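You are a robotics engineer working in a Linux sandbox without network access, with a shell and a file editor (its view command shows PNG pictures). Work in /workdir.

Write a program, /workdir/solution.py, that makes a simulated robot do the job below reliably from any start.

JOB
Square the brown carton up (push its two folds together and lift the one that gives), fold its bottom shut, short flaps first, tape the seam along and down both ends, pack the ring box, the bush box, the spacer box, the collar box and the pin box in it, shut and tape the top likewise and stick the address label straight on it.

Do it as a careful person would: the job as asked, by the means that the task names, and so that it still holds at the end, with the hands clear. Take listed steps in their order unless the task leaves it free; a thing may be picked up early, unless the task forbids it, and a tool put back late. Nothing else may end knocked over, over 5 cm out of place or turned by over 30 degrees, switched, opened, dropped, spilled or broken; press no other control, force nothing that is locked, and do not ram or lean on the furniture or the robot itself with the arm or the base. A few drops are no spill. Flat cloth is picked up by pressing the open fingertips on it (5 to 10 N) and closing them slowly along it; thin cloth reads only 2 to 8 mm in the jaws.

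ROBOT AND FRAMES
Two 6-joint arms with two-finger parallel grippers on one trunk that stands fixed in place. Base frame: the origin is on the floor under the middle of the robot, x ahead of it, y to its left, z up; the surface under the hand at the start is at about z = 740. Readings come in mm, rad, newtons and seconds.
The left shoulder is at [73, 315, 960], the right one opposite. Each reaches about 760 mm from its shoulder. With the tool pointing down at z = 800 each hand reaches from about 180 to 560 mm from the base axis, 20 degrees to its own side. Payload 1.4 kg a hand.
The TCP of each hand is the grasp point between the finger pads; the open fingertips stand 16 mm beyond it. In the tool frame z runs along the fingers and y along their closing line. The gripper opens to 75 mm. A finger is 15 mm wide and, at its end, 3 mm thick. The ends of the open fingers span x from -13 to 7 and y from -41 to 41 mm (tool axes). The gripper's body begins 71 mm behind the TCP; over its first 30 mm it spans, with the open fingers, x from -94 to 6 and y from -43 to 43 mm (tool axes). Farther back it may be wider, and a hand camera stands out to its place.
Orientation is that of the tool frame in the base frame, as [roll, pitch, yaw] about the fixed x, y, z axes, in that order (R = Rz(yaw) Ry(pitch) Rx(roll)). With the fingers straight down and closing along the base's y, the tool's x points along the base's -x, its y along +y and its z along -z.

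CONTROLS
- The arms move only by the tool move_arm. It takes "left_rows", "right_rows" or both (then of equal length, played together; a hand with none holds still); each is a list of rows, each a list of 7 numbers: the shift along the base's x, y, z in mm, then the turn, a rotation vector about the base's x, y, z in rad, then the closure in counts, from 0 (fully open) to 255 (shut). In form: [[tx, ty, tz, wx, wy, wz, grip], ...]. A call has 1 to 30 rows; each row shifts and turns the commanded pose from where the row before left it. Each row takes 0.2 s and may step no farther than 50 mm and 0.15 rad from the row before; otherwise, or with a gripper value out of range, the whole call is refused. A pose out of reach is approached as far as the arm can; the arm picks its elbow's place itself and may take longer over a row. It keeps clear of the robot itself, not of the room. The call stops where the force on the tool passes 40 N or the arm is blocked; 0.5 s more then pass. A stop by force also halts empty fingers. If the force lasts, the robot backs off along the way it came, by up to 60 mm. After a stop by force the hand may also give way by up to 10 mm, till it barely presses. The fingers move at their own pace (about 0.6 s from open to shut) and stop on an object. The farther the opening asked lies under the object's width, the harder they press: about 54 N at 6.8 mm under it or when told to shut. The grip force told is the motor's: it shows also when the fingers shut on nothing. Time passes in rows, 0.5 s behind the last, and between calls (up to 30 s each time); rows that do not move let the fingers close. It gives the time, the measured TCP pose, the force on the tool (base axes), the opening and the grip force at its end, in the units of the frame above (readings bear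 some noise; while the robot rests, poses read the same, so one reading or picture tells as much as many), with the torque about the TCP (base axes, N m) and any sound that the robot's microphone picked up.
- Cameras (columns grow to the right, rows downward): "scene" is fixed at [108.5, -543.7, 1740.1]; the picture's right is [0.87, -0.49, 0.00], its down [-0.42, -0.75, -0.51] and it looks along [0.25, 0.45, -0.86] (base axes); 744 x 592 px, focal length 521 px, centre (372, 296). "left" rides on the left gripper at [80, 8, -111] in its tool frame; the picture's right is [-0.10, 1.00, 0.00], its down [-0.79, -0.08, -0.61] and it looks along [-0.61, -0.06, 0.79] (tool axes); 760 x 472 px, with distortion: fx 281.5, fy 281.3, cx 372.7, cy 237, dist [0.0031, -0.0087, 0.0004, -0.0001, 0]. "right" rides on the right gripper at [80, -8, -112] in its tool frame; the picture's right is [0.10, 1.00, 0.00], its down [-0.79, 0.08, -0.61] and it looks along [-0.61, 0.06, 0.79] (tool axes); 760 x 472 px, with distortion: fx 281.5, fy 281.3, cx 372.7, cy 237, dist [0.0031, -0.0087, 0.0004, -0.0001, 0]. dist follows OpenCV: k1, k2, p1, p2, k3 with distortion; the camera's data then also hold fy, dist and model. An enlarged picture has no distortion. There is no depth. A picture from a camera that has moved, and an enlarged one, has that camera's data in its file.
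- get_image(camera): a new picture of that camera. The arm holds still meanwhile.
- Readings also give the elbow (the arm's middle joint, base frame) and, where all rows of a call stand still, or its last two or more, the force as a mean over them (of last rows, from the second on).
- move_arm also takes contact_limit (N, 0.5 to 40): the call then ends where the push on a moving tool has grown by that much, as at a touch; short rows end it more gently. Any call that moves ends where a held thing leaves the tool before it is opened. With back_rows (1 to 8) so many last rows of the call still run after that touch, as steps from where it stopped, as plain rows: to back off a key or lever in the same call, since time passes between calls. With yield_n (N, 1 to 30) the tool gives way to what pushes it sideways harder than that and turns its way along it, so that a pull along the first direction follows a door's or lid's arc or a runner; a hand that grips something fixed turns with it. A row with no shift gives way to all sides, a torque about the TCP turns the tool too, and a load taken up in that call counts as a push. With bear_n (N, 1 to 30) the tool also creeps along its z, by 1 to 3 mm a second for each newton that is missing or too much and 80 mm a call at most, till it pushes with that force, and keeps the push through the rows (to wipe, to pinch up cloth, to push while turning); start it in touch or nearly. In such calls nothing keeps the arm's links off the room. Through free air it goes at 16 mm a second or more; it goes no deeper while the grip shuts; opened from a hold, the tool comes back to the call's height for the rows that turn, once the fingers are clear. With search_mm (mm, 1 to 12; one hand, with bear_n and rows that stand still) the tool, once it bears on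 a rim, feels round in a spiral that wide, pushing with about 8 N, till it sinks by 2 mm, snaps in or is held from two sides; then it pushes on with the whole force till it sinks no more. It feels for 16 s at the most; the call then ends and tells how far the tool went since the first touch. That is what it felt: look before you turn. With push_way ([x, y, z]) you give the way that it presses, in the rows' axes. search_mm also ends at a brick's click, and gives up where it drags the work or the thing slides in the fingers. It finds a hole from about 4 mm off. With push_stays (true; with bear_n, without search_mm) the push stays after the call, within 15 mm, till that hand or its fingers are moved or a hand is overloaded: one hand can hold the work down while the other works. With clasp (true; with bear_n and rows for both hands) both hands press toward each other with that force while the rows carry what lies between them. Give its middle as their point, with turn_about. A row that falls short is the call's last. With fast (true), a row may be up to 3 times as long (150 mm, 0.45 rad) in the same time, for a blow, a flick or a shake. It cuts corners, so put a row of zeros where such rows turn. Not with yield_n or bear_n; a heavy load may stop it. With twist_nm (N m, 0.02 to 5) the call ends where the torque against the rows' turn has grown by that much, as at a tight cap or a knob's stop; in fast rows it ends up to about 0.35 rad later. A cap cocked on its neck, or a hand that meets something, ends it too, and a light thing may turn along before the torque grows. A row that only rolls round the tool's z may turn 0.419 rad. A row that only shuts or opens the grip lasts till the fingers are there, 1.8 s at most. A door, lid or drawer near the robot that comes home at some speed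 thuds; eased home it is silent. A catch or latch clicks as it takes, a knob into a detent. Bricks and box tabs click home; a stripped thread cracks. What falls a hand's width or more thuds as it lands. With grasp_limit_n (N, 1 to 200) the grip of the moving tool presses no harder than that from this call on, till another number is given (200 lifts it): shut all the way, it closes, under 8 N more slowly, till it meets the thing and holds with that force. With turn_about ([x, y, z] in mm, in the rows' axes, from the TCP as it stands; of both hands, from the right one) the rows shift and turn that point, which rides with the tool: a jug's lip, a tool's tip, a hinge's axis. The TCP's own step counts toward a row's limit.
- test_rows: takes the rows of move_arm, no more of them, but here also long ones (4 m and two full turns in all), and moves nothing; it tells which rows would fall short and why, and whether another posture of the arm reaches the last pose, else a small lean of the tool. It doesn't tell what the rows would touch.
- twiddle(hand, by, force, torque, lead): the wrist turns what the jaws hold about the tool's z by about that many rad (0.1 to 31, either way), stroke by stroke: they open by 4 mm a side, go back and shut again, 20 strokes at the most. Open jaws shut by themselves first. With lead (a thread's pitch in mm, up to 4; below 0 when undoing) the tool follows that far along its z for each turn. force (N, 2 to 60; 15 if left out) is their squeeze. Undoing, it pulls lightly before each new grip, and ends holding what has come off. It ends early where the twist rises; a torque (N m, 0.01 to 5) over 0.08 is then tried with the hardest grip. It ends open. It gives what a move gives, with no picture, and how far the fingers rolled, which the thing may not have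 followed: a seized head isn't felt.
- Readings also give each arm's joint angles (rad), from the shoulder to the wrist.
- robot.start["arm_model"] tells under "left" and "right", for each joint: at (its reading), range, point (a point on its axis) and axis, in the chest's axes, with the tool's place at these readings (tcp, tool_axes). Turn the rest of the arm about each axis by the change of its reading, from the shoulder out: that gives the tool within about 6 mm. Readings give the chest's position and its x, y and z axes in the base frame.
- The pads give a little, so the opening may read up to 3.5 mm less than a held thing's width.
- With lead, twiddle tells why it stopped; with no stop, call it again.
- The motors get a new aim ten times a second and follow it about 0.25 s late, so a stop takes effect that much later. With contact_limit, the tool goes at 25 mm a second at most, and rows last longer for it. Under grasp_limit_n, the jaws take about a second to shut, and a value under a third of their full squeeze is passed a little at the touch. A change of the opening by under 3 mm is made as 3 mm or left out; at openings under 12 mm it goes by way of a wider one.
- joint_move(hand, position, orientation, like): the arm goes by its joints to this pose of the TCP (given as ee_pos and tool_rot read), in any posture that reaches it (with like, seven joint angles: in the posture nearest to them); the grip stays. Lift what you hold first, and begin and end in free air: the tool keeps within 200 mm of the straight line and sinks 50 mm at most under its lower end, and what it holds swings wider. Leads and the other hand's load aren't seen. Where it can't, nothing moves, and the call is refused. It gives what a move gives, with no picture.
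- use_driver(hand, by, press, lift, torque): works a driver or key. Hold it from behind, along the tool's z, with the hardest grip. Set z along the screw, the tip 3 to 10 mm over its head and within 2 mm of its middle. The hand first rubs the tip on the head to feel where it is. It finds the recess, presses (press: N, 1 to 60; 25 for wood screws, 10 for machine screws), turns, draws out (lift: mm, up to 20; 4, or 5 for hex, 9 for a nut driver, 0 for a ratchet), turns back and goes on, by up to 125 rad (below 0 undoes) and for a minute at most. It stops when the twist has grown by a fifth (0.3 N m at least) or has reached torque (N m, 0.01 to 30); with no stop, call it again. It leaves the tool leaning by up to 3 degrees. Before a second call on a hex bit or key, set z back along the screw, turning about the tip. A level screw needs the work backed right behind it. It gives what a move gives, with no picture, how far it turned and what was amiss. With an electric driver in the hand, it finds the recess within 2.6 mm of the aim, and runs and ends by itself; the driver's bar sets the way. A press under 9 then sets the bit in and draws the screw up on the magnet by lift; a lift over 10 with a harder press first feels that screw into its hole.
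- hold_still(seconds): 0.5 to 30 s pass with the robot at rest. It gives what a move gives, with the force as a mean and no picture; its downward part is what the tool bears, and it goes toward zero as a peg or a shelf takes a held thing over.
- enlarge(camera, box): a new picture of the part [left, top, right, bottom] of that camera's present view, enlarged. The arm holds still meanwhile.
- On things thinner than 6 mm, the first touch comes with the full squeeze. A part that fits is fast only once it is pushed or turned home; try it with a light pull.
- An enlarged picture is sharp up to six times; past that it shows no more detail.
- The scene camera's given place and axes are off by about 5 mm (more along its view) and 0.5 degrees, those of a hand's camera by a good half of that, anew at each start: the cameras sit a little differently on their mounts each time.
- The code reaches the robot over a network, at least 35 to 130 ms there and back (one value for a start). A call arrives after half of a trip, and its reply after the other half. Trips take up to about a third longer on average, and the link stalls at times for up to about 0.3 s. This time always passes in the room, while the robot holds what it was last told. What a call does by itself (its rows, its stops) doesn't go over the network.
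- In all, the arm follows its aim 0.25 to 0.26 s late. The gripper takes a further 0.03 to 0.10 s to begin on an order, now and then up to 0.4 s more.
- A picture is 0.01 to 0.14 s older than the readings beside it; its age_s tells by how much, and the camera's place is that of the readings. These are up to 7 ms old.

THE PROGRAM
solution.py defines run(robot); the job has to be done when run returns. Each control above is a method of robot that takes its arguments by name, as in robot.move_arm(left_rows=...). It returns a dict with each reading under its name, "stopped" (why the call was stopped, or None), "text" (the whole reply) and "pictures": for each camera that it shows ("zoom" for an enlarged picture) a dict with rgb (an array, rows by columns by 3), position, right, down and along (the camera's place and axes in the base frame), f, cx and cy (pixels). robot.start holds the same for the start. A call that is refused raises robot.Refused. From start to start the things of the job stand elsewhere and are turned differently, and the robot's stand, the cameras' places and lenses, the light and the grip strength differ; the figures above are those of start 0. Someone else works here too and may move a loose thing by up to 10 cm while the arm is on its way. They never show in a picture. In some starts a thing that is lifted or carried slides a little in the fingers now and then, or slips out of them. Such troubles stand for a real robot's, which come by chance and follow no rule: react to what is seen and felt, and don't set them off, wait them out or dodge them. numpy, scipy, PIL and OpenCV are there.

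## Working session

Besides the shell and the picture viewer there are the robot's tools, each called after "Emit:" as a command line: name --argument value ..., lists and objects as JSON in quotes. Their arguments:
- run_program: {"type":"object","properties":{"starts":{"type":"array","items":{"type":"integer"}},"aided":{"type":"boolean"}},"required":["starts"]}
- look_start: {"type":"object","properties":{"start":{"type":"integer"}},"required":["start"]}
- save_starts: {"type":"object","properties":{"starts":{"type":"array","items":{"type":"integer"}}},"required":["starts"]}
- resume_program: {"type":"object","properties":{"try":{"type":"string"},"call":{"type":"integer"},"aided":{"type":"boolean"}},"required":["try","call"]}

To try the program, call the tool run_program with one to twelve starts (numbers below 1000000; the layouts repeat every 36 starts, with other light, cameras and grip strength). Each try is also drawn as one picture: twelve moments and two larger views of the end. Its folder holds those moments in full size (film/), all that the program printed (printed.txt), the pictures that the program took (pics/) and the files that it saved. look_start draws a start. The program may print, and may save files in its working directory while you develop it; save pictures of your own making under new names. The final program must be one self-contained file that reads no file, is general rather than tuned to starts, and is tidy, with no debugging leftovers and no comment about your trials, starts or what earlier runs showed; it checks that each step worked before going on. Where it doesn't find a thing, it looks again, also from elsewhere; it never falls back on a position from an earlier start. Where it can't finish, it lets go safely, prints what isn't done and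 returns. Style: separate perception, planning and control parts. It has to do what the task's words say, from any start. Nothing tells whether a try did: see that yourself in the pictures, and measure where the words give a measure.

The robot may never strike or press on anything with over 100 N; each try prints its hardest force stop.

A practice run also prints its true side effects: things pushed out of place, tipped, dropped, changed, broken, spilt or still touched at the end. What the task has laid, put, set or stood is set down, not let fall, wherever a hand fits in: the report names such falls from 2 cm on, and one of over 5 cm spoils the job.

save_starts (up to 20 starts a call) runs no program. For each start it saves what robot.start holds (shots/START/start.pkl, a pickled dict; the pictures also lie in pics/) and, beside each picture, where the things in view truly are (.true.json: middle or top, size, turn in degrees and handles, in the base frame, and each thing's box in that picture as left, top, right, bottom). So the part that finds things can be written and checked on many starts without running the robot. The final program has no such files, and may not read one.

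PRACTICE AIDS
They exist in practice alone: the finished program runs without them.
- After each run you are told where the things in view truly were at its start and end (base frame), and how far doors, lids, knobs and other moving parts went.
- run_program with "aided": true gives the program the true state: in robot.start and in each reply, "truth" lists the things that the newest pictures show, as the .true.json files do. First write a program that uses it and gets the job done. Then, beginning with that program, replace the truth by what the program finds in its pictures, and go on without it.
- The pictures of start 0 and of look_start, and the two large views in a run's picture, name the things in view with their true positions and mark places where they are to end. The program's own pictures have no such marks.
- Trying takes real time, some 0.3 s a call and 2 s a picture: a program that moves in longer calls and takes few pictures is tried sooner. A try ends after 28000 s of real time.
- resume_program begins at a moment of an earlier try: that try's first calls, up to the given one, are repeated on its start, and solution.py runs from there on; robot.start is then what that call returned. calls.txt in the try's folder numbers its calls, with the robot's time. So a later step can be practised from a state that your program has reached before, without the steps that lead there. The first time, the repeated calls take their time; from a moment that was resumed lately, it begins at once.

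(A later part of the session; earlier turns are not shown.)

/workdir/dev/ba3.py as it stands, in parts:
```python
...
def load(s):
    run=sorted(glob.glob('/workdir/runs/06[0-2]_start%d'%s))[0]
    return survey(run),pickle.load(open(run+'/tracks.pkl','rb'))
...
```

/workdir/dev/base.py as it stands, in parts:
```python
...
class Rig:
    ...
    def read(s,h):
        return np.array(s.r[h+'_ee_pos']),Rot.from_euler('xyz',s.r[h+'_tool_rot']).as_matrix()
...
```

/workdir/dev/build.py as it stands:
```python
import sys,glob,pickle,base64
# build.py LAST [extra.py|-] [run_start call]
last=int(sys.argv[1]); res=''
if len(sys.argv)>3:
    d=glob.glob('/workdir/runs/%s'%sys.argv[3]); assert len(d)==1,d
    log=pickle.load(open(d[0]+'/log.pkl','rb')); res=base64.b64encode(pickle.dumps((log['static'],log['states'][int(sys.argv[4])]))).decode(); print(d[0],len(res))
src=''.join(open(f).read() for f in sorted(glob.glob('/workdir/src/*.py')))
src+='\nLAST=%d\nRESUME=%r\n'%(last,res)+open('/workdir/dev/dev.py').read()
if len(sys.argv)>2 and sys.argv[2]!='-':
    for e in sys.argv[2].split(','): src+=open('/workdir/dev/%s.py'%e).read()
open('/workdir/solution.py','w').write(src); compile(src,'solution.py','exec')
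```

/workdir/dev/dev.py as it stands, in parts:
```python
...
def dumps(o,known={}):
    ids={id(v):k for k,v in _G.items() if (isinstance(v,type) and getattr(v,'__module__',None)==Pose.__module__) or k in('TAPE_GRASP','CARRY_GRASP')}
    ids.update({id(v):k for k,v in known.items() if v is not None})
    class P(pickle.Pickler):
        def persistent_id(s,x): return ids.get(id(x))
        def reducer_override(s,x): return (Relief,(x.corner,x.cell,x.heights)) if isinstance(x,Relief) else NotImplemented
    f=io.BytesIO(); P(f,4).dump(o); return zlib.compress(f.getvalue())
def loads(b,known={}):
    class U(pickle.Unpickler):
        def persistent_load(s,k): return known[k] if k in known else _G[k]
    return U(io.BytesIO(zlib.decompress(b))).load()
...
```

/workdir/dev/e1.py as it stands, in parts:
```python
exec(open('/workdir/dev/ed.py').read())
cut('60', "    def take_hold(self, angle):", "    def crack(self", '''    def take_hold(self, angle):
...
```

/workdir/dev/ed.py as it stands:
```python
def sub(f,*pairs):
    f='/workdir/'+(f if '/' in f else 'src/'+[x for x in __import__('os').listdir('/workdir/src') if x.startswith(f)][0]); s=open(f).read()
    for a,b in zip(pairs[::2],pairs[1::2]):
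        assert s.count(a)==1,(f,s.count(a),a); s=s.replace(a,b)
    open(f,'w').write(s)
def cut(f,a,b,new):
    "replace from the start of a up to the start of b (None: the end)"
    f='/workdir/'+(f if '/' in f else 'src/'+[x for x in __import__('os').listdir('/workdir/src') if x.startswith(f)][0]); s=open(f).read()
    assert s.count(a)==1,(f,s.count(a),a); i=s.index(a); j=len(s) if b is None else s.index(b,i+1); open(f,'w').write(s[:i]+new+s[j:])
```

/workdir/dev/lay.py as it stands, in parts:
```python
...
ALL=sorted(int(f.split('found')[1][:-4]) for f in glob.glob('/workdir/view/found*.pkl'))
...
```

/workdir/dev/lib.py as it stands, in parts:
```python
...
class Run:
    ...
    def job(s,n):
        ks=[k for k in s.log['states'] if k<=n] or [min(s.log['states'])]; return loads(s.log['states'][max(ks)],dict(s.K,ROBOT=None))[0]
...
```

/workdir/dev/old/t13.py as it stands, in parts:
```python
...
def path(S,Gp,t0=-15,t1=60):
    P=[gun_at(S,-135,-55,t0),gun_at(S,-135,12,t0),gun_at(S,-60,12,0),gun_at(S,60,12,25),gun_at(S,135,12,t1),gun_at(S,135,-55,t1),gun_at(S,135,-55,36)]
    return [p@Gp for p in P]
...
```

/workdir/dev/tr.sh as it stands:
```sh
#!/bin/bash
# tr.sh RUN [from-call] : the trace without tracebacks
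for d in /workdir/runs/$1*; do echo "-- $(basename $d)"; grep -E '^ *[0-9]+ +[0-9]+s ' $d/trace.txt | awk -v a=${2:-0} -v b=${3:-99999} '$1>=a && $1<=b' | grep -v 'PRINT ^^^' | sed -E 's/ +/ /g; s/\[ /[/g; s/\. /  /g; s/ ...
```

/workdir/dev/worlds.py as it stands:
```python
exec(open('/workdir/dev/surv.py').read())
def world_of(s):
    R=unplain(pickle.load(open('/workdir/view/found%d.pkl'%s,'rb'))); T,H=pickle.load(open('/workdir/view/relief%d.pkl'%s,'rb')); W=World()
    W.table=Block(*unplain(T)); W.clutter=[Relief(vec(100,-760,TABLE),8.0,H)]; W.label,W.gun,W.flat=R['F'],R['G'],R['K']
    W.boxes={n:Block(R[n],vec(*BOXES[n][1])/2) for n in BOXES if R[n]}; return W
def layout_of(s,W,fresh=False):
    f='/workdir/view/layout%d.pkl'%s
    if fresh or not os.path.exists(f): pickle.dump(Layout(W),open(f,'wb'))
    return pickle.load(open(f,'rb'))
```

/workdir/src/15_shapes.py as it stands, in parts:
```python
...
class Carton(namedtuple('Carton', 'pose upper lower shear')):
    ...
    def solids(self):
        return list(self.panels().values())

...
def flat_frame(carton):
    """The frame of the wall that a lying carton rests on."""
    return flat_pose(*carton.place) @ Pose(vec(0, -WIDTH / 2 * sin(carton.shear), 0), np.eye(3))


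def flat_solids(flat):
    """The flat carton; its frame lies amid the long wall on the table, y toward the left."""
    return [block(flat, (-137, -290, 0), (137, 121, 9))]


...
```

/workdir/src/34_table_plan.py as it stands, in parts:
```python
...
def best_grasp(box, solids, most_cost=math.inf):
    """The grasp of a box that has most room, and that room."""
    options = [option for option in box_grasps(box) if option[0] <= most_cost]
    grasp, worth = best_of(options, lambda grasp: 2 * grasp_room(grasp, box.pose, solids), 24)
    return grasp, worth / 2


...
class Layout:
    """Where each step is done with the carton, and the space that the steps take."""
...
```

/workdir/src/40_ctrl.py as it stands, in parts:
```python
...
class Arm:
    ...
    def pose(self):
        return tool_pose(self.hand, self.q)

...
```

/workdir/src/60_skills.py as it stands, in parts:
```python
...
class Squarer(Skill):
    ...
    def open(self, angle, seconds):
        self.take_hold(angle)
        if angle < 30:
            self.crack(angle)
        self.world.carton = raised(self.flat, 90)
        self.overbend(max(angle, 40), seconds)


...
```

```bash
cd /workdir; sed -n 1,127p src/34_table_plan.py; cat src/28_world.py
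```

```text
# =============================================================================
# Planning: grasps, and where on the table everything happens
# =============================================================================

Grasp = namedtuple('Grasp', 'hand hold width gap')      # hold: the tool in the thing's frame
HOVER, BERTH = 55.0, 10.0
SLOTS = {'ring box': (-29, 72, 0), 'bush box': (32, 72, 0), 'spacer box': (32, 72, 34),
         'collar box': (-29, 72, 40), 'pin box': (0, -13, 0)}        # across, along and height over the carton's floor


def hand_for(pose):
    return 'left' if pose.p[1] > -80 else 'right'


def box_grasps(box):
    """Ways (cost, grasp) to take a box from above, across its width."""
    width = 2 * box.half[1]
    return [(abs(lean) / 6 + abs(shift) / 6 + (21 - play) / 2,
             Grasp(hand_for(box.pose), Pose(vec(shift, 0, box.half[2] - 3 - abs(lean) / 10), rot_z(turn) @ rot_y(lean) @ DOWN), width, width + play))
            for turn, lean, shift, play in product((0, 180), (0, 12, -12, 25, -25, 40, -40), (0, 12, -12), (21, 14))]


def grasp_room(grasp, pose, solids):
    """The room that the hand has as it comes down on a thing at pose."""
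    tool = pose @ grasp.hold
    line = [tool.backed(distance) for distance in (0, 25, HOVER)]
    spare = margin(grasp.hand, line + [tool.shifted(0, 0, 30)])
    if spare < 0:
        return 2.5 * spare - 20
    taken = sweep(on_tool=hand_points(grasp.gap), **{grasp.hand: line})
    return min(2.5 * spare, clearance(taken.points, solids), 4 * (taken.points[:, 2].min() - TABLE))


def in_slot(name, carton):
    half = vec(*BOXES[name][1]) / 2
    return Block(carton.rim @ Pose(vec(*SLOTS[name]) + (half[2] + 2 * CARD - DEPTH) * UP, rot_z(90)), half)


def packing_way(name, box, grasp, carton, turn):
    """The box's frames from beside the carton, over the spread short flap, to its slot."""
    across, along, height = SLOTS[name]
    side, top = SIDE[grasp.hand], height + 2 * box.half[2] - (DEPTH - 2 * CARD) + 2
    tops = ((0, side * 225, 98), (0, side * 150, 95), (0.3 * across, along, 58), (0.4 * across, along, max(18, top + 40)),
            (across, along, min(top + 45, max(-10, top + 20))), (across, along, top))
    return [carton.rim @ Pose(vec(x, y, z - box.half[2]), rot_z(turn)) for x, y, z in tops]


def best_packing(name, box, carton, solids):
    """The grasp, the box's way into the carton and the room that they have."""
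    walls = carton.solids()
    other_row = [in_slot(other, carton) for other in takewhile(name.__ne__, SLOTS) if SLOTS[other][1] != SLOTS[name][1]]

    def room(choice):
        grasp, turn = choice
        line = [frame @ grasp.hold for frame in packing_way(name, box, grasp, carton, turn)]
        spare = margin(grasp.hand, line)
        if spare < 0:
            return 2.5 * spare - 20
        taken = sweep(on_tool=hand_points(grasp.width + 4), **{grasp.hand: line})
        return min(taken.room(solids + other_row), 3 * clearance(taken.points, walls) + 6, 1.5 * grasp_room(grasp, box.pose, solids + walls))

    options = [(cost, (grasp, turn)) for cost, grasp in box_grasps(box) for turn in (90, -90)]
    (grasp, turn), worth = best_of(options, room, 18)
    return grasp, packing_way(name, box, grasp, carton, turn), worth


def best_grasp(box, solids, most_cost=math.inf):
    """The grasp of a box that has most room, and that room."""
    options = [option for option in box_grasps(box) if option[0] <= most_cost]
    grasp, worth = best_of(options, lambda grasp: 2 * grasp_room(grasp, box.pose, solids), 24)
    return grasp, worth / 2


def best_drawing(box, table, solids):
    """Where shut fingertips can press on a box, and the frame that they draw it to so that it can be grasped."""
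    hand, top = hand_for(box.pose), box.pose.at(0, 0, box.half[2])

    def gain(shift):
        stops = [box._replace(pose=box.pose.shifted(share * shift)) for share in (0.25, 0.5, 0.75, 1)]
        least = min(clearance(points_of(stops), solids) + 4, on_table(table, points_of(stops)).min())
        return best_grasp(stops[-1], solids, 4.5)[1] if least > 0 else least - 1000

    def room(touch):
        taken = sweep(on_tool=hand_points(0), **{hand: [touch.backed(far).shifted(share * shift) for far in (0, HOVER) for share in (0, 0.5, 1)]})
        return min(taken.room(solids), 10 * (taken.points[:, 2].min() - top[2] + 7))

    shift, gained = best_of([(far / 20, rot_z(way) @ vec(far, 0, 0)) for way, far in product(range(0, 360, 30), (30, 55, 85, 120, 160))], gain, 12)
    touch, worth = best_of([(lean / 8, placed(top, rot_z(way) @ rot_y(-lean) @ DOWN @ rot_z(spin), TIP))
                            for lean, way, spin in product((10, 25, 38, 50), range(0, 360, 30), range(0, 360, 45))], room, 20)
    if worth < 0 or gained < 5:
        raise Crowded('the hand cannot get at the box')
    return Grasp(hand, box.pose.inverse() @ touch, 0, 0), box.pose.shifted(shift)


def best_parking(name, grasp, world, layout, busy):
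    """A frame on the table, clear of the busy points, where the grasped box can be left, and the room there.

    The room counts as slight if that box or another thing would be hard to grasp afterwards."""
    box, table, solids = world.boxes[name], world.table, world.solids(name) + gun_solids(layout.gun_rest)
    grasp = grasp._replace(gap=grasp.width + 12)
    others = [(other.pose, best_grasp(other, world.solids(name, key))[0]) for key, other in world.boxes.items() if key != name]
    others += [(gun, gun_grasp(CARRY_GRASP)) for gun in (world.gun, layout.gun_rest) if gun]
    fingers = np.vstack([(pose @ other.hold).at(hand_points(other.gap)) for pose, other in others])
    side, height, options = SIDE[grasp.hand], TABLE + box.half[2], []
    for x, y in product(range(200, 600, 14), range(130, 680, 14)):
        middle = vec(x, side * y, height)
        if on_table(table, middle) > 25 and clearance(middle[None], solids) > 25 and np.linalg.norm(busy - middle, axis=1).min() > 28:
            cost = norm(middle - box.pose.p) / 200 + abs(math.hypot(x - 60, y - 300) - 330) / 50
            options += [(cost + abs(wrap(yaw - box.pose.yaw)) / 100, flat_pose(x, side * y, yaw, height)) for yaw in range(0, 360, 30)]

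    def room(pose):
        there = box._replace(pose=pose)
        points = there.points()
        least = min(on_table(table, points).min() + 8, there.distance(busy).min() - BERTH, clearance(points, solids))
        if least < 0:
            return least - 20
        later = min(best_grasp(there, solids + layout.open_carton.solids(), 2)[1], there.distance(fingers).min())
        return min(least + 6, grasp_room(grasp, pose, solids), max(later, 2 + later / 10))

    return best_of(options, room, 16)


def gun_grasp(hold):
    return Grasp('right', hold, 20.0, 54.0)



class World:
    """What is known of the things on the table. A thing in a hand or in the carton is not listed."""

    def __init__(self):
        self.clutter = [block(ORIGIN, (170, -900, 700), (1000, 900, 880)), block(ORIGIN, (630, -700, 700), (1000, 700, 1030))]
        self.table = self.label = self.gun = self.carton = None
        self.boxes = {}

    def things(self):
        things = {name: [box] for name, box in self.boxes.items()}
        for name, thing, shape in (('feeder', self.label, feeder_solids), ('gun', self.gun, gun_solids),
                                   ('carton', self.carton, Carton.solids)):
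            if thing:
                things[name] = shape(thing)
        return things

    def remove(self, name):
        if name == 'gun':
            self.gun = None
        else:
            del self.boxes[name]

    def solids(self, *left_out):
        return STAND + self.clutter + [solid for name, solids in self.things().items() if name not in left_out for solid in solids]

    def fixtures(self):
        """What is never to be moved."""
        return self.solids('gun', 'carton', *BOXES)
```

```bash
cd /workdir; W=200 dev/tr.sh 097_start92 120 175 | cut -c1-300 | head -30; W=200 dev/tr.sh 097_start92 500 | cut -c1-260 | head -16;  W=190 dev/tr.sh 097_start103 110 150 | cut -c1-260 | head -12; cat dev/lay.py; cat dev/lib.py | head -50
```

```text
-- 097_start92
 122 202s spacer box [669.3 -26.9 755 ] 3 err [-1.8 -0 0 ] 1.1 tilt 0
 122 202s > draw left lean 50 gap 0 [669.3 -26.9 755 ]/3 [604.4 -127.5 755 ]/2
 134 220s spacer box [658.6 -32.9 755 ] -1 err [-10.6 -3 0 ] -3.5 tilt 0
 139 233s spacer box [668.3 -24.9 755 ] 3 err [-0.9 5 0 ] 0.3 tilt 0
 144 245s spacer box [665.2 -29 755 ] 3 err [-4 1 0.] 0.5 tilt 0
 144 245s > draw left lean 50 gap 0 [665.2 -29 755 ]/3 [608.3 -128.9 755 ]/3
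 150 255s !! stopped stopped in row 11 (left hand): the force on the tool passed its limit at 40 N (the readings are from after the stop); the commanded pose is now the measured one ('left', array([2.
 150 255s PRINT make room: stopped in row 11 (left hand): the force on the tool passed its limit at 40 N (the readings are from after the stop); the commanded pose is now the measured one
 150 255s > recover
 157 265s spacer box [666.3 -31.4 755 ] 3 err [-1.9 0.5 0 ] 0.6 tilt 0
 157 265s > draw left lean 50 gap 0 [666.3 -31.4 755 ]/3 [605.2 -132.9 755 ]/3
 168 279s spacer box [656.5 -37.8 755 ] -0 err [-9.8 -2.9 0 ] -3.7 tilt 0
 173 291s spacer box [666.6 -23.8 755 ] 3 err [0.4 11.1 0 ] -0.2 tilt 0
-- 097_start92
 503 909s carton [392.3 1.6 1 ] z 794 up 1.00 shear -0.1 l=-64 r=-65 n=-2 f=2 fit 0.91 moved [3.3 0.2 0.3] err [3 0.2 2.1] | lb=90 bt=1 ft=1 lt=-64 rt=-65 bw=90 lw=90 rw=90 0.9s
 503 909s == 8 pack the spacer box
 504 914s PRINT pack the spacer box: the spacer box cannot be packed from where it lies
 504 914s > recover
 508 922s carton [392.5 1.1 1.2] z 794 up 1.00 shear 0.4 l=-64 r=-65 n=-2 f=3 fit 0.92 moved [0.2 -0.5 0.2] err [3.1 -0.3 2 ] | lb=90 bt=1 ft=1 lt=-64 rt=-65 bw=90 lw=90 rw=90 0.8s
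 509 928s PRINT pack the spacer box: the spacer box cannot be packed from where it lies
 509 928s > recover
 513 935s carton [392.5 1.4 1.1] z 794 up 1.00 shear -0.0 l=-64 r=-66 n=-3 f=3 fit 0.92 moved [0.1 0.3 -0.1] err [3.2 -0 2.2] | lb=90 bt=1 ft=1 lt=-64 rt=-65 bw=90 lw=90 rw=90 0.9s
 514 939s PRINT pack the spacer box: the spacer box cannot be packed from where it lies
 514 939s > recover
 518 947s carton [392.2 1.2 1.2] z 794 up 1.00 shear 0.4 l=-64 r=-64 n=-3 f=3 fit 0.92 moved [-0.3 -0.2 0.1] err [2.9 -0.3 2.1] | lb=90 bt=1 ft=1 lt=-64 rt=-65 bw=90 lw=90 rw=90 0.9s
 519 952s PRINT pack the spacer box: the spacer box cannot be packed from where it lies
 519 952s > recover
 523 960s carton [391.9 0.9 1.2] z 795 up 1.00 shear 0.3 l=-65 r=-64 n=-4 f=3 fit 0.91 moved [-0.3 -0.3 -0 ] err [2.6 -0.5 2.6] | rb=90 bt=1 ft=1 lt=-64 rt=-65 bw=90 lw=90 rw=90 0.9s
 524 966s PRINT pack the spacer box: the spacer box cannot be packed from where it lies
-- 097_start103
 110 172s gap 21.9
 110 172s > put right lean 0 gap 54 [390 -420 769.]/-90
 122 192s collar box [531.9 296 756 ] 102 err [3.1 -1.1 0 ] -0.5 tilt 0
 122 192s > pick left lean 12 gap 64 [531.9 296 756 ]/102 2.5 [531.9 296 756 ]
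 128 200s gap 49.7
 128 200s > put left lean 12 gap 64 [354 452 756.]/90 14
 135 210s == 2 square the carton up
 141 219s carton [495.3 -7.5 11.9] z 746 up 0.01 shear -87.4 l=-1 r=0 n=0 f=0 fit 0.84 moved [0.5 2.1 -0 ] | bb=0 fb=0 lb=0 rb=-0 lt=0 rt=-0 bw=178 lw=2 rw=2 0.3s
 141 219s > drag 
exec(open('/workdir/dev/worlds.py').read())
ALL=sorted(int(f.split('found')[1][:-4]) for f in glob.glob('/workdir/view/found*.pkl'))
if __name__=='__main__':
    k=int(sys.argv[1])
    for s in ALL[k::2]:
        W=world_of(s); W.carton=raised(W.flat,FLAT); t=time.time()
        try: L=layout_of(s,W,True); print(s,*[getattr(L,k) for k in 'squaring folding bottom tipping packing top'.split()],L.gun_rest.p[:2],'%.0f'%L.gun_rest.yaw,'%.0fs'%(time.time()-t),flush=True)
        except Trouble as e: print(s,e)
import glob,json
from PIL import Image
for _f in sorted(glob.glob('/workdir/src/*.py')): exec(compile(open(_f).read(),_f,'exec'))
LAST=99;RESUME=''
exec(open('/workdir/dev/dev.py').read())
def loadpic(f):
    p=json.load(open(f[:-4]+'.json')); p['rgb']=np.array(Image.open(f).convert('RGB')); return p
class Run:
    def __init__(s,name):
        d=glob.glob('/workdir/runs/%s'%name if 'start' in name else '/workdir/runs/%s_*'%name); assert len(d)==1,d
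        s.dir=d[0]; s.log=pickle.load(open(s.dir+'/log.pkl','rb')); s.meta=loads(s.log['views']); s.fits=loads(s.log['fits']); s.K=loads(s.log['static']) if s.log['static'] else {}
        s.truths=s.log['truths']; s.calls={c[0]:c for c in s.log['calls']}; s.last=s.job(10**6) if s.log['states'] else None; s.first=min(s.calls)-1
    def job(s,n):
        ks=[k for k in s.log['states'] if k<=n] or [min(s.log['states'])]; return loads(s.log['states'][max(ks)],dict(s.K,ROBOT=None))[0]
    def file(s,n,cam='*'):
        F=sorted((f for f in glob.glob(s.dir+'/pics/*.png') if f.endswith(('left.png','right.png'))),key=lambda f:int(f.split('/')[-1].split('_')[0]))
        return dict(zip(sorted(s.meta)[::-1],F[::-1]))[n]
    def view(s,n):
        h,read,bend,gap,pose,arms=s.meta[n]; v=View(h,loadpic(s.file(n,h)),read,bend,gap); v.pose,v.arms,v.n=pose,arms,n
        balance(v,s.last.eyes.usual[h]); return v
    def true(s,n,name):
        t=s.truths[n].get(name); g=getattr(s.last,'gauge',ORIGIN); return t and g@flat_pose(*t['centre'][:2],t['yaw'],t['centre'][2])
def draw(v,solids,colour=(0,255,0),im=None,k=1):
    im=cv2.resize(v.rgb,None,fx=k,fy=k,interpolation=cv2.INTER_CUBIC) if im is None else im
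    if solids:
        _,px,_=edges_in(v,solids,[edge_points(x,5.0) for x in solids],[])
        for p in px: cv2.circle(im,tuple(int(c) for c in (p+.5)*k),1 if k>1 else 0,colour,-1)
    return im
def sheet(ims,cols=2,f='/workdir/view/a.png',scale=1):
    ims=list(ims)
    while len(ims)%cols: ims.append(ims[0]*0)
    im=np.vstack([np.hstack(ims[i:i+cols]) for i in range(0,len(ims),cols)])
    if scale!=1: im=cv2.resize(im,None,fx=scale,fy=scale,interpolation=cv2.INTER_AREA)
    Image.fromarray(im).save(f)
```

View /workdir/runs/097_start103/film.png

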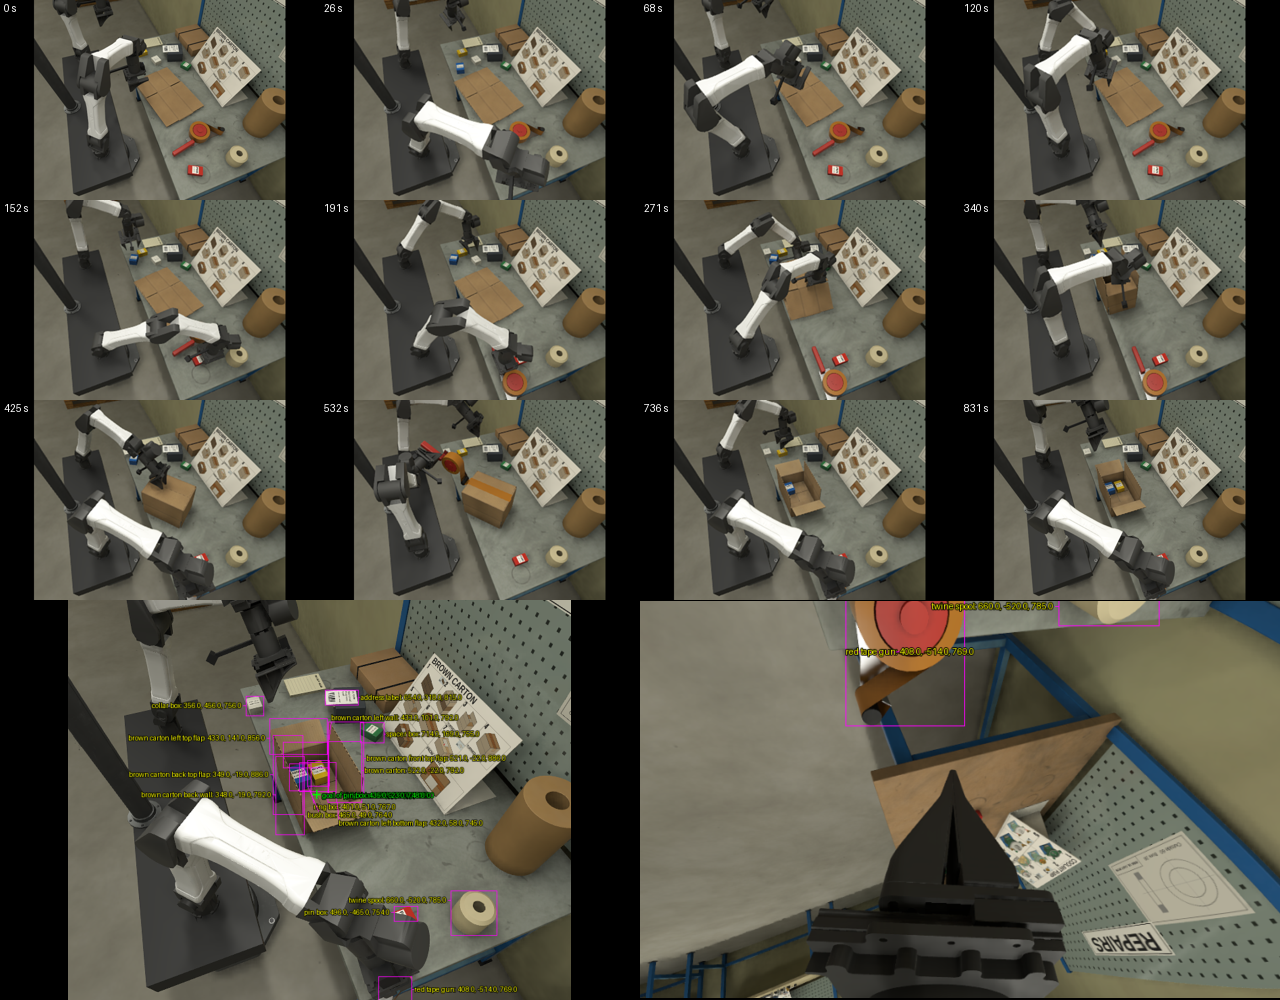

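```bash
cd /workdir; cat dev/worlds.py; ls shots | sort -n | tr '\n' ' '; python3 dev/build.py 0 -
```

```text
exec(open('/workdir/dev/surv.py').read())
def world_of(s):
    R=unplain(pickle.load(open('/workdir/view/found%d.pkl'%s,'rb'))); T,H=pickle.load(open('/workdir/view/relief%d.pkl'%s,'rb')); W=World()
    W.table=Block(*unplain(T)); W.clutter=[Relief(vec(100,-760,TABLE),8.0,H)]; W.label,W.gun,W.flat=R['F'],R['G'],R['K']
    W.boxes={n:Block(R[n],vec(*BOXES[n][1])/2) for n in BOXES if R[n]}; return W
def layout_of(s,W,fresh=False):
    f='/workdir/view/layout%d.pkl'%s
    if fresh or not os.path.exists(f): pickle.dump(Layout(W),open(f,'wb'))
    return pickle.load(open(f,'rb'))
0 1 2 3 4 5 6 7 8 9 10 11 12 13 14 15 16 17 18 19 20 21 22 23 24 25 26 27 28 29 30 31 32 33 34 35 
```

Emit:
run_program --starts '[26,29,32,34,35]' --aided true

```text
start 26: the program ran to its end; ended at 76 s after 62 calls; force stops 0; side effects: none; picture: runs/098_start26/film.png
truly, at the start (base frame, mm): brown carton middle [409.0, 63.0, 742.0], turned -63.0 degrees; ring box middle [346.0, 312.0, 760.0], turned -103.0 degrees; brown carton inside top [369.0, 42.0, 828.0], turned -63.0 degrees; bush box middle [350.0, 447.0, 757.0], turned -23.0 degrees; spacer box middle [457.0, 296.0, 755.0], turned -164.0 degrees; collar box middle [535.0, 398.0, 756.0], turned 31.0 degrees; pin box middle [446.0, -477.0, 754.0], turned -81.0 degrees; address label middle [624.0, 378.0, 815.0], turned -89.0 degrees; red tape gun middle [503.0, -276.0, 769.0], turned 5.0 degrees; brown carton right bottom flap middle [423.0, -161.0, 745.0], turned to -0.0 degrees (shut 90.0, open 0.0); brown carton back bottom flap middle [404.0, -131.0, 752.0], turned to 0.0 degrees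 (shut 90.0, open 0.0); brown carton left wall middle [393.0, 94.0, 749.0], turned to 2.0 degrees (shut 90.0, open 0.0); brown carton left top flap middle [472.0, 135.0, 749.0], turned to 0.0 degrees (shut 90.0, open 0.0); brown carton left bottom flap middle [313.0, 52.0, 749.0], turned to 0.0 degrees (shut 90.0, open 0.0); twine spool middle [610.0, -520.0, 785.0], turned -90.0 degrees; brown carton front top flap middle [492.0, 106.0, 742.0], turned to 0.0 degrees (shut 90.0, open 0.0)
truly, at the end (base frame, mm): ring box middle [346.0, 312.0, 760.0], turned -103.0 degrees; brown carton inside top [369.0, 42.0, 828.0], turned -63.0 degrees; bush box middle [350.0, 447.0, 757.0], turned -23.0 degrees; spacer box middle [457.0, 296.0, 755.0], turned -164.0 degrees; collar box middle [535.0, 398.0, 756.0], turned 31.0 degrees; pin box middle [446.0, -477.0, 754.0], turned -81.0 degrees; address label middle [624.0, 378.0, 815.0], turned -89.0 degrees; brown carton back bottom flap middle [404.0, -131.0, 752.0], turned to 0.0 degrees (shut 90.0, open 0.0); brown carton front bottom flap middle [325.0, 19.0, 742.0], turned to 0.0 degrees (shut 90.0, open 0.0); brown carton left bottom flap middle [313.0, 52.0, 749.0], turned to 0.0 degrees (shut 90.0, open 0.0); brown carton back wall middle [487.0, -88.0, 752.0], turned to 178.0 degrees (shut 90.0, open 0.0); brown carton left wall middle [393.0, 94.0, 749.0], turned to 2.0 degrees (shut 90.0, open 0.0); red tape gun middle [503.0, -276.0, 769.0], turned 5.0 degrees; delivery note pad middle [530.0, 520.0, 746.0], turned -93.0 degrees; brown carton back top flap middle [570.0, -45.0, 752.0], turned to 0.0 degrees (shut 90.0, open 0.0); label feeder middle [650.0, 378.0, 777.0], turned -89.0 degrees
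truly, parts that move: brown carton right bottom flap turns from 90 (shut) to 0 (open) degrees: -0 at the start, -0 to -0 on the way, -0 at the end; brown carton back bottom flap turns from 90 (shut) to 0 (open) degrees: 0 at the start, 0 to 0 on the way, 0 at the end; brown carton left wall turns from 90 (shut) to 0 (open) degrees: 2 at the start, 2 to 2 on the way, 2 at the end; brown carton left top flap turns from 90 (shut) to 0 (open) degrees: 0 at the start, 0 to 0 on the way, 0 at the end; brown carton left bottom flap turns from 90 (shut) to 0 (open) degrees: 0 at the start, 0 to 0 on the way, 0 at the end; brown carton front top flap turns from 90 (shut) to 0 (open) degrees: 0 at the start, 0 to 0 on the way, 0 at the end; brown carton front bottom flap turns from 90 (shut) to 0 (open) degrees: 0 at the start, 0 to 0 on the way, 0 at the end; brown carton back top flap turns from 90 (shut) to 0 (open) degrees: 0 at the start, 0 to 0 on the way, 0 at the end

start 29: the program ran to its end; ended at 76 s after 62 calls; force stops 0; side effects: none; picture: runs/098_start29/film.png
truly, at the start (base frame, mm): brown carton middle [408.0, 29.0, 742.0], turned -87.0 degrees; ring box middle [353.0, 439.0, 760.0], turned 176.0 degrees; brown carton inside top [364.0, 26.0, 828.0], turned -87.0 degrees; bush box middle [383.0, 333.0, 757.0], turned 4.0 degrees; spacer box middle [439.0, 219.0, 755.0], turned 33.0 degrees; collar box middle [533.0, 323.0, 756.0], turned -66.0 degrees; pin box middle [363.0, -499.0, 754.0], turned 73.0 degrees; address label middle [627.0, 272.0, 815.0], turned -91.0 degrees; brown carton left bottom flap middle [317.0, 59.0, 749.0], turned to 0.0 degrees (shut 90.0, open 0.0); brown carton left wall middle [406.0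, 64.0, 749.0], turned to 2.0 degrees (shut 90.0, open 0.0); brown carton front bottom flap middle [315.0, 23.0, 742.0], turned to 0.0 degrees (shut 90.0, open 0.0); brown carton left top flap middle [496.0, 69.0, 749.0], turned to 0.0 degrees (shut 90.0, open 0.0); brown carton right bottom flap middle [331.0, -181.0, 745.0], turned to -0.0 degrees (shut 90.0, open 0.0); brown carton front top flap middle [502.0, 34.0, 742.0], turned to 0.0 degrees (shut 90.0, open 0.0); brown carton back bottom flap middle [325.0, -146.0, 752.0], turned to 0.0 degrees (shut 90.0, open 0.0); brown carton right wall middle [420.0, -176.0, 745.0], turned to 2.0 degrees (shut 90.0, open 0.0)
truly, at the end (base frame, mm): brown carton middle [408.0, 29.0, 742.0], turned -87.0 degrees; ring box middle [353.0, 439.0, 760.0], turned 176.0 degrees; brown carton inside top [364.0, 26.0, 828.0], turned -87.0 degrees; bush box middle [383.0, 333.0, 757.0], turned 4.0 degrees; spacer box middle [439.0, 219.0, 755.0], turned 33.0 degrees; collar box middle [533.0, 323.0, 756.0], turned -66.0 degrees; address label middle [627.0, 272.0, 815.0], turned -91.0 degrees; brown carton back bottom flap middle [325.0, -146.0, 752.0], turned to 0.0 degrees (shut 90.0, open 0.0); brown carton back wall middle [418.0, -141.0, 752.0], turned to 178.0 degrees (shut 90.0, open 0.0); brown carton front bottom flap middle [315.0, 23.0, 742.0], turned to 0.0 degrees (shut 90.0, open 0.0); brown carton left bottom flap middle [317.0, 59.0, 749.0], turned to 0.0 degrees (shut 90.0, open 0.0); brown carton back top flap middle [512.0, -135.0, 752.0], turned to 0.0 degrees (shut 90.0, open 0.0); brown carton left wall middle [406.0, 64.0, 749.0], turned to 2.0 degrees (shut 90.0, open 0.0); delivery note pad middle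 [530.0, 470.0, 746.0], turned -93.0 degrees; brown carton front top flap middle [502.0, 34.0, 742.0], turned to 0.0 degrees (shut 90.0, open 0.0); brown carton left top flap middle [496.0, 69.0, 749.0], turned to 0.0 degrees (shut 90.0, open 0.0)
truly, parts that move: brown carton left bottom flap turns from 90 (shut) to 0 (open) degrees: 0 at the start, 0 to 0 on the way, 0 at the end; brown carton left wall turns from 90 (shut) to 0 (open) degrees: 2 at the start, 2 to 2 on the way, 2 at the end; brown carton front bottom flap turns from 90 (shut) to 0 (open) degrees: 0 at the start, 0 to 0 on the way, 0 at the end; brown carton left top flap turns from 90 (shut) to 0 (open) degrees: 0 at the start, 0 to 0 on the way, 0 at the end; brown carton right bottom flap turns from 90 (shut) to 0 (open) degrees: -0 at the start, -0 to -0 on the way, -0 at the end; brown carton front top flap turns from 90 (shut) to 0 (open) degrees: 0 at the start, 0 to 0 on the way, 0 at the end; brown carton back bottom flap turns from 90 (shut) to 0 (open) degrees: 0 at the start, 0 to 0 on the way, 0 at the end; brown carton right wall turns from 90 (shut) to 0 (open) degrees: 2 at the start, 2 to 2 on the way, 2 at the end

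start 32: the program ran to its end; ended at 82 s after 62 calls; force stops 0; side effects: none; picture: runs/098_start32/film.png
truly, at the start (base frame, mm): brown carton middle [457.0, 115.0, 742.0], turned -80.0 degrees; ring box middle [369.0, 338.0, 760.0], turned 78.0 degrees; brown carton inside top [413.0, 107.0, 828.0], turned -80.0 degrees; bush box middle [352.0, 527.0, 757.0], turned 9.0 degrees; spacer box middle [490.0, 316.0, 755.0], turned 125.0 degrees; collar box middle [506.0, 460.0, 756.0], turned -123.0 degrees; pin box middle [564.0, -384.0, 754.0], turned 81.0 degrees; address label middle [634.0, 395.0, 815.0], turned -87.0 degrees; red tape gun middle [469.0, -253.0, 769.0], turned 5.0 degrees; brown carton right bottom flap middle [404.0, -103.0, 745.0], turned to -0.0 degrees (shut 90.0, open 0.0); twine spool middle [610.0, -470.0, 785.0], turned -90.0 degrees; brown carton back bottom flap middle [394.0, -69.0, 752.0], turned to 0.0 degrees (shut 90.0, open 0.0); brown carton right wall middle [493.0, -87.0, 745.0], turned to 2.0 degrees (shut 90.0, open 0.0); brown carton back wall middle [487.0, -52.0, 752.0], turned to 178.0 degrees (shut 90.0, open 0.0); delivery note pad middle [530.0, 570.0, 746.0], turned -93.0 degrees
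truly, at the end (base frame, mm): brown carton middle [457.0, 115.0, 742.0], turned -80.0 degrees; ring box middle [369.0, 338.0, 760.0], turned 78.0 degrees; brown carton inside top [413.0, 107.0, 828.0], turned -80.0 degrees; bush box middle [352.0, 527.0, 757.0], turned 9.0 degrees; spacer box middle [490.0, 316.0, 755.0], turned 125.0 degrees; collar box middle [506.0, 460.0, 756.0], turned -123.0 degrees; pin box middle [564.0, -384.0, 754.0], turned 81.0 degrees; address label middle [634.0, 395.0, 815.0], turned -87.0 degrees; brown carton back bottom flap middle [394.0, -69.0, 752.0], turned to 0.0 degrees (shut 90.0, open 0.0); brown carton back wall middle [487.0, -52.0, 752.0], turned to 178.0 degrees (shut 90.0, open 0.0); red tape gun middle [469.0, -253.0, 769.0], turned 5.0 degrees; brown carton front bottom flap middle [364.0, 98.0, 742.0], turned to 0.0 degrees (shut 90.0, open 0.0); brown carton left bottom flap middle [362.0, 133.0, 749.0], turned to 0.0 degrees (shut 90.0, open 0.0); brown carton left wall middle [450.0, 149.0, 749.0], turned to 2.0 degrees (shut 90.0, open 0.0); brown carton back top flap middle [579.0, -36.0, 752.0], turned to 0.0 degrees (shut 90.0, open 0.0); delivery note pad middle [530.0, 570.0, 746.0], turned -93.0 degrees
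truly, parts that move: brown carton right bottom flap turns from 90 (shut) to 0 (open) degrees: -0 at the start, -0 to -0 on the way, -0 at the end; brown carton back bottom flap turns from 90 (shut) to 0 (open) degrees: 0 at the start, 0 to 0 on the way, 0 at the end; brown carton right wall turns from 90 (shut) to 0 (open) degrees: 2 at the start, 2 to 2 on the way, 2 at the end; brown carton back wall turns from 90 (shut) to 0 (open) degrees: 178 at the start, 178 to 178 on the way, 178 at the end; brown carton left bottom flap turns from 90 (shut) to 0 (open) degrees: 0 at the start, 0 to 0 on the way, 0 at the end; brown carton front bottom flap turns from 90 (shut) to 0 (open) degrees: 0 at the start, 0 to 0 on the way, 0 at the end; brown carton left wall turns from 90 (shut) to 0 (open) degrees: 2 at the start, 2 to 2 on the way, 2 at the end; brown carton left top flap turns from 90 (shut) to 0 (open) degrees: 0 at the start, 0 to 0 on the way, 0 at the end

start 34: the program ran to its end; ended at 77 s after 62 calls; force stops 0; side effects: none; picture: runs/098_start34/film.png
truly, at the start (base frame, mm): brown carton middle [383.0, 13.0, 742.0], turned -76.0 degrees; ring box middle [312.0, 400.0, 760.0], turned -128.0 degrees; brown carton inside top [340.0, 2.0, 828.0], turned -76.0 degrees; bush box middle [447.0, 349.0, 757.0], turned 6.0 degrees; spacer box middle [452.0, 211.0, 755.0], turned 162.0 degrees; collar box middle [321.0, 222.0, 756.0], turned -32.0 degrees; pin box middle [411.0, -571.0, 754.0], turned 29.0 degrees; address label middle [578.0, 308.0, 815.0], turned -85.0 degrees; brown carton front bottom flap middle [292.0, -10.0, 742.0], turned to 0.0 degrees (shut 90.0, open 0.0); brown carton left bottom flap middle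 [288.0, 25.0, 749.0], turned to 0.0 degrees (shut 90.0, open 0.0); brown carton back bottom flap middle [334.0, -175.0, 752.0], turned to 0.0 degrees (shut 90.0, open 0.0); brown carton left wall middle [375.0, 47.0, 749.0], turned to 2.0 degrees (shut 90.0, open 0.0); brown carton right bottom flap middle [346.0, -208.0, 745.0], turned to -0.0 degrees (shut 90.0, open 0.0); brown carton back wall middle [425.0, -152.0, 752.0], turned to 178.0 degrees (shut 90.0, open 0.0); brown carton right wall middle [433.0, -186.0, 745.0], turned to 2.0 degrees (shut 90.0, open 0.0); brown carton left top flap middle [462.0, 69.0, 749.0], turned to 0.0 degrees (shut 90.0, open 0.0)
truly, at the end (base frame, mm): ring box middle [312.0, 400.0, 760.0], turned -128.0 degrees; brown carton inside top [340.0, 2.0, 828.0], turned -76.0 degrees; bush box middle [447.0, 349.0, 757.0], turned 6.0 degrees; spacer box middle [452.0, 211.0, 755.0], turned 162.0 degrees; collar box middle [321.0, 222.0, 756.0], turned -32.0 degrees; pin box middle [411.0, -571.0, 754.0], turned 29.0 degrees; address label middle [578.0, 308.0, 815.0], turned -85.0 degrees; brown carton back bottom flap middle [334.0, -175.0, 752.0], turned to 0.0 degrees (shut 90.0, open 0.0); brown carton right bottom flap middle [346.0, -208.0, 745.0], turned to -0.0 degrees (shut 90.0, open 0.0); brown carton back wall middle [425.0, -152.0, 752.0], turned to 178.0 degrees (shut 90.0, open 0.0); brown carton front bottom flap middle [292.0, -10.0, 742.0], turned to 0.0 degrees (shut 90.0, open 0.0); brown carton right wall middle [433.0, -186.0, 745.0], turned to 2.0 degrees (shut 90.0, open 0.0); brown carton left bottom flap middle [288.0, 25.0, 749.0], turned to 0.0 degrees (shut 90.0, open 0.0); delivery note pad middle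 [480.0, 470.0, 746.0], turned -93.0 degrees; brown carton left wall middle [375.0, 47.0, 749.0], turned to 2.0 degrees (shut 90.0, open 0.0); brown carton back top flap middle [516.0, -129.0, 752.0], turned to 0.0 degrees (shut 90.0, open 0.0)
truly, parts that move: brown carton front bottom flap turns from 90 (shut) to 0 (open) degrees: 0 at the start, 0 to 0 on the way, 0 at the end; brown carton left bottom flap turns from 90 (shut) to 0 (open) degrees: 0 at the start, 0 to 0 on the way, 0 at the end; brown carton back bottom flap turns from 90 (shut) to 0 (open) degrees: 0 at the start, 0 to 0 on the way, 0 at the end; brown carton left wall turns from 90 (shut) to 0 (open) degrees: 2 at the start, 2 to 2 on the way, 2 at the end; brown carton right bottom flap turns from 90 (shut) to 0 (open) degrees: -0 at the start, -0 to -0 on the way, -0 at the end; brown carton back wall turns from 90 (shut) to 0 (open) degrees: 178 at the start, 178 to 178 on the way, 178 at the end; brown carton right wall turns from 90 (shut) to 0 (open) degrees: 2 at the start, 2 to 2 on the way, 2 at the end; brown carton left top flap turns from 90 (shut) to 0 (open) degrees: 0 at the start, 0 to 0 on the way, 0 at the end

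start 35: the program ran to its end; ended at 79 s after 62 calls; force stops 0; side effects: none; picture: runs/098_start35/film.png
truly, at the start (base frame, mm): brown carton middle [425.0, 135.0, 742.0], turned -90.0 degrees; ring box middle [285.0, 336.0, 760.0], turned -41.0 degrees; brown carton inside top [380.0, 135.0, 828.0], turned -90.0 degrees; bush box middle [304.0, 524.0, 757.0], turned 169.0 degrees; spacer box middle [477.0, 331.0, 755.0], turned 43.0 degrees; collar box middle [442.0, 440.0, 756.0], turned -84.0 degrees; pin box middle [380.0, -419.0, 754.0], turned 106.0 degrees; address label middle [575.0, 380.0, 815.0], turned -90.0 degrees; brown carton back bottom flap middle [331.0, -35.0, 752.0], turned to 0.0 degrees (shut 90.0, open 0.0); brown carton right bottom flap middle [335.0, -70.0, 745.0], turned to -0.0 degrees (shut 90.0, open 0.0); brown carton left bottom flap middle [335.0, 170.0, 749.0], turned to 0.0 degrees (shut 90.0, open 0.0); brown carton back wall middle [425.0, -35.0, 752.0], turned to 178.0 degrees (shut 90.0, open 0.0); brown carton right wall middle [425.0, -70.0, 745.0], turned to 2.0 degrees (shut 90.0, open 0.0); brown carton front bottom flap middle [331.0, 135.0, 742.0], turned to 0.0 degrees (shut 90.0, open 0.0); brown carton left wall middle [425.0, 170.0, 749.0], turned to 2.0 degrees (shut 90.0, open 0.0); brown carton back top flap middle [519.0, -35.0, 752.0], turned to 0.0 degrees (shut 90.0, open 0.0)
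truly, at the end (base frame, mm): ring box middle [285.0, 336.0, 760.0], turned -41.0 degrees; brown carton inside top [380.0, 135.0, 828.0], turned -90.0 degrees; bush box middle [304.0, 524.0, 757.0], turned 169.0 degrees; spacer box middle [477.0, 331.0, 755.0], turned 43.0 degrees; collar box middle [442.0, 440.0, 756.0], turned -84.0 degrees; pin box middle [380.0, -419.0, 754.0], turned 106.0 degrees; address label middle [575.0, 380.0, 815.0], turned -90.0 degrees; brown carton right bottom flap middle [335.0, -70.0, 745.0], turned to -0.0 degrees (shut 90.0, open 0.0); brown carton back bottom flap middle [331.0, -35.0, 752.0], turned to 0.0 degrees (shut 90.0, open 0.0); brown carton right wall middle [425.0, -70.0, 745.0], turned to 2.0 degrees (shut 90.0, open 0.0); brown carton back wall middle [425.0, -35.0, 752.0], turned to 178.0 degrees (shut 90.0, open 0.0); red tape gun middle [449.0, -273.0, 769.0], turned 5.0 degrees; brown carton right top flap middle [515.0, -70.0, 745.0], turned to -0.0 degrees (shut 90.0, open 0.0); label feeder middle [601.0, 380.0, 777.0], turned -90.0 degrees; brown carton back top flap middle [519.0, -35.0, 752.0], turned to 0.0 degrees (shut 90.0, open 0.0); brown carton left bottom flap middle [335.0, 170.0, 749.0], turned to 0.0 degrees (shut 90.0, open 0.0)
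truly, parts that move: brown carton back bottom flap turns from 90 (shut) to 0 (open) degrees: 0 at the start, 0 to 0 on the way, 0 at the end; brown carton right bottom flap turns from 90 (shut) to 0 (open) degrees: -0 at the start, -0 to -0 on the way, -0 at the end; brown carton left bottom flap turns from 90 (shut) to 0 (open) degrees: 0 at the start, 0 to 0 on the way, 0 at the end; brown carton back wall turns from 90 (shut) to 0 (open) degrees: 178 at the start, 178 to 178 on the way, 178 at the end; brown carton right wall turns from 90 (shut) to 0 (open) degrees: 2 at the start, 2 to 2 on the way, 2 at the end; brown carton front bottom flap turns from 90 (shut) to 0 (open) degrees: 0 at the start, 0 to 0 on the way, 0 at the end; brown carton left wall turns from 90 (shut) to 0 (open) degrees: 2 at the start, 2 to 2 on the way, 2 at the end; brown carton back top flap turns from 90 (shut) to 0 (open) degrees: 0 at the start, 0 to 0 on the way, 0 at the end
```

```bash
cd /workdir; export OMP_NUM_THREADS=1; cat > dev/mkworlds.py <<'EOF'
exec(open('/workdir/dev/lib.py').read())
for d in sorted(glob.glob('/workdir/runs/09[478]_start*')):
    n=d.split('/')[-1]; s=int(n.split('start')[1])%36; j=Run(n).job(62)
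    open('/workdir/view/world%d.pkl'%s,'wb').write(dumps((j.world,j.layout)))
EOF
python3 dev/mkworlds.py; cat > /tmp/e.py <<'EOF'
exec(open('/workdir/dev/ed.py').read())
sub('dev/worlds.py','def world_of(s):\n','''def world_of(s):
    f='/workdir/view/world%d.pkl'%s
    if os.path.exists(f): W,L=loads(open(f,'rb').read()); W.flat=flat_frame(W.carton); W.L=L; return W
''','''    f='/workdir/view/layout%d.pkl'%s
    if fresh or not os.path.exists(f): pickle.dump(Layout(W),open(f,'wb'))
    return pickle.load(open(f,'rb'))''','''    f='/workdir/view/layout%d.pkl'%s
    if not fresh and not os.path.exists(f) and hasattr(W,'L'): return W.L
    if fresh or not os.path.exists(f): pickle.dump(Layout(W),open(f,'wb'))
    return pickle.load(open(f,'rb'))''')
sub('dev/lay.py',"ALL=sorted(int(f.split('found')[1][:-4]) for f in glob.glob('/workdir/view/found*.pkl'))","ALL=list(range(36))")
EOF
python3 /tmp/e.py; cat > /tmp/a.py <<'EOF'
exec(open('/workdir/dev/lay.py').read().split("if __name__")[0])
for s in ALL:
    W=world_of(s); L=layout_of(s,W); out=[]
    for n,b in W.boxes.items():
        g,r=best_grasp(b,W.solids(n)+flat_solids(W.flat))
        if r<6 or b.pose.p[0]>600: out.append('%s %s r=%.0f'%(n[:4],b.pose.p[:2].round(),r))
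    print(s,'label',W.label.p[:2].round(),'bottom',L.bottom,'top',L.top,out)
EOF
python3 /tmp/a.py
```

```text
0 label [542. 343.] bottom [465 -65  48] top [440 -85  36] []
1 label [650. 277.] bottom [ 465 -115   42] top [460 -85  36] []
2 label [626. 220.] bottom [ 465 -140   42] top [440 -85  36] []
3 label [564. 383.] bottom [ 445 -115   42] top [440 -85  36] []
4 label [592. 277.] bottom [ 465 -115   42] top [440 -85  36] []
5 label [605. 384.] bottom [ 465 -115   42] top [440 -85  36] []
6 label [620. 308.] bottom [ 465 -115   42] top [440 -85  36] []
7 label [609. 377.] bottom [ 465 -115   42] top [440 -85  36] ['coll [659. 204.] r=6']
8 label [456. 373.] bottom [ 445 -165   36] top [ 420 -110   30] []
9 label [518. 339.] bottom [ 425 -165   36] top [ 420 -110   30] []
10 label [573. 249.] bottom [ 465 -115   42] top [440 -85  36] []
11 label [604. 380.] bottom [ 465 -115   42] top [440 -85  36] ['spac [648. 176.] r=27']
12 label [607. 389.] bottom [ 465 -115   42] top [440 -85  36] ['spac [493. 293.] r=2']
13 label [514. 378.] bottom [ 425 -165   36] top [ 420 -110   30] ['coll [404. 470.] r=-5']
14 label [654. 363.] bottom [ 465 -115   42] top [460 -85  36] ['spac [705. 174.] r=-187']
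15 label [615. 212.] bottom [ 465 -115   42] top [440 -85  36] ['coll [382. 129.] r=4']
16 label [499. 309.] bottom [ 425 -165   36] top [440 -85  30] ['coll [410. 298.] r=-5']
17 label [631. 337.] bottom [ 465 -115   42] top [440 -85  36] []
18 label [623. 324.] bottom [ 465 -115   42] top [440 -85  36] ['spac [650. 204.] r=-6']
19 label [619. 292.] bottom [ 465 -115   42] top [440 -85  36] []
20 label [605. 282.] bottom [ 465 -115   42] top [440 -85  36] ['spac [659.  69.] r=26', 'coll [641. 170.] r=-7']
21 label [615. 333.] bottom [ 465 -115   42] top [440 -85  36] []
22 label [557. 291.] bottom [ 465 -115   42] top [440 -85  36] ['coll [439. 374.] r=6']
23 label [517. 274.] bottom [445 -90  42] top [440 -85  30] []
24 label [527. 279.] bottom [445 -90  42] top [440 -85  36] []
25 label [632. 441.] bottom [ 465 -115   42] top [460 -85  36] ['spac [616. 329.] r=-4', 'coll [539. 468.] r=-2']
26 label [622. 380.] bottom [ 465 -115   42] top [440 -85  36] ['coll [539. 399.] r=-3']
27 label [531. 382.] bottom [ 445 -140   36] top [440 -85  30] []
28 label [571. 318.] bottom [465 -90  42] top [440 -85  36] ['coll [478. 401.] r=6']
29 label [629. 262.] bottom [ 465 -115   42] top [440 -85  36] ['coll [539. 314.] r=3']
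30 label [522. 350.] bottom [445 -65  42] top [ 420 -110   30] ['ring [433. 387.] r=-4']
31 label [646. 316.] bottom [ 465 -115   42] top [460 -85  30] ['spac [705. 170.] r=-48']
32 label [635. 398.] bottom [ 465 -115   42] top [440 -85  36] ['coll [509. 461.] r=6', 'pin  [ 576. -381.] r=5']
33 label [700. 367.] bottom [ 485 -140   36] top [ 500 -110   30] ['coll [612. 423.] r=-7']
34 label [559. 304.] bottom [ 465 -115   42] top [440 -85  36] []
35 label [567. 371.] bottom [ 445 -115   36] top [440 -85  36] ['spac [468. 324.] r=2']
```

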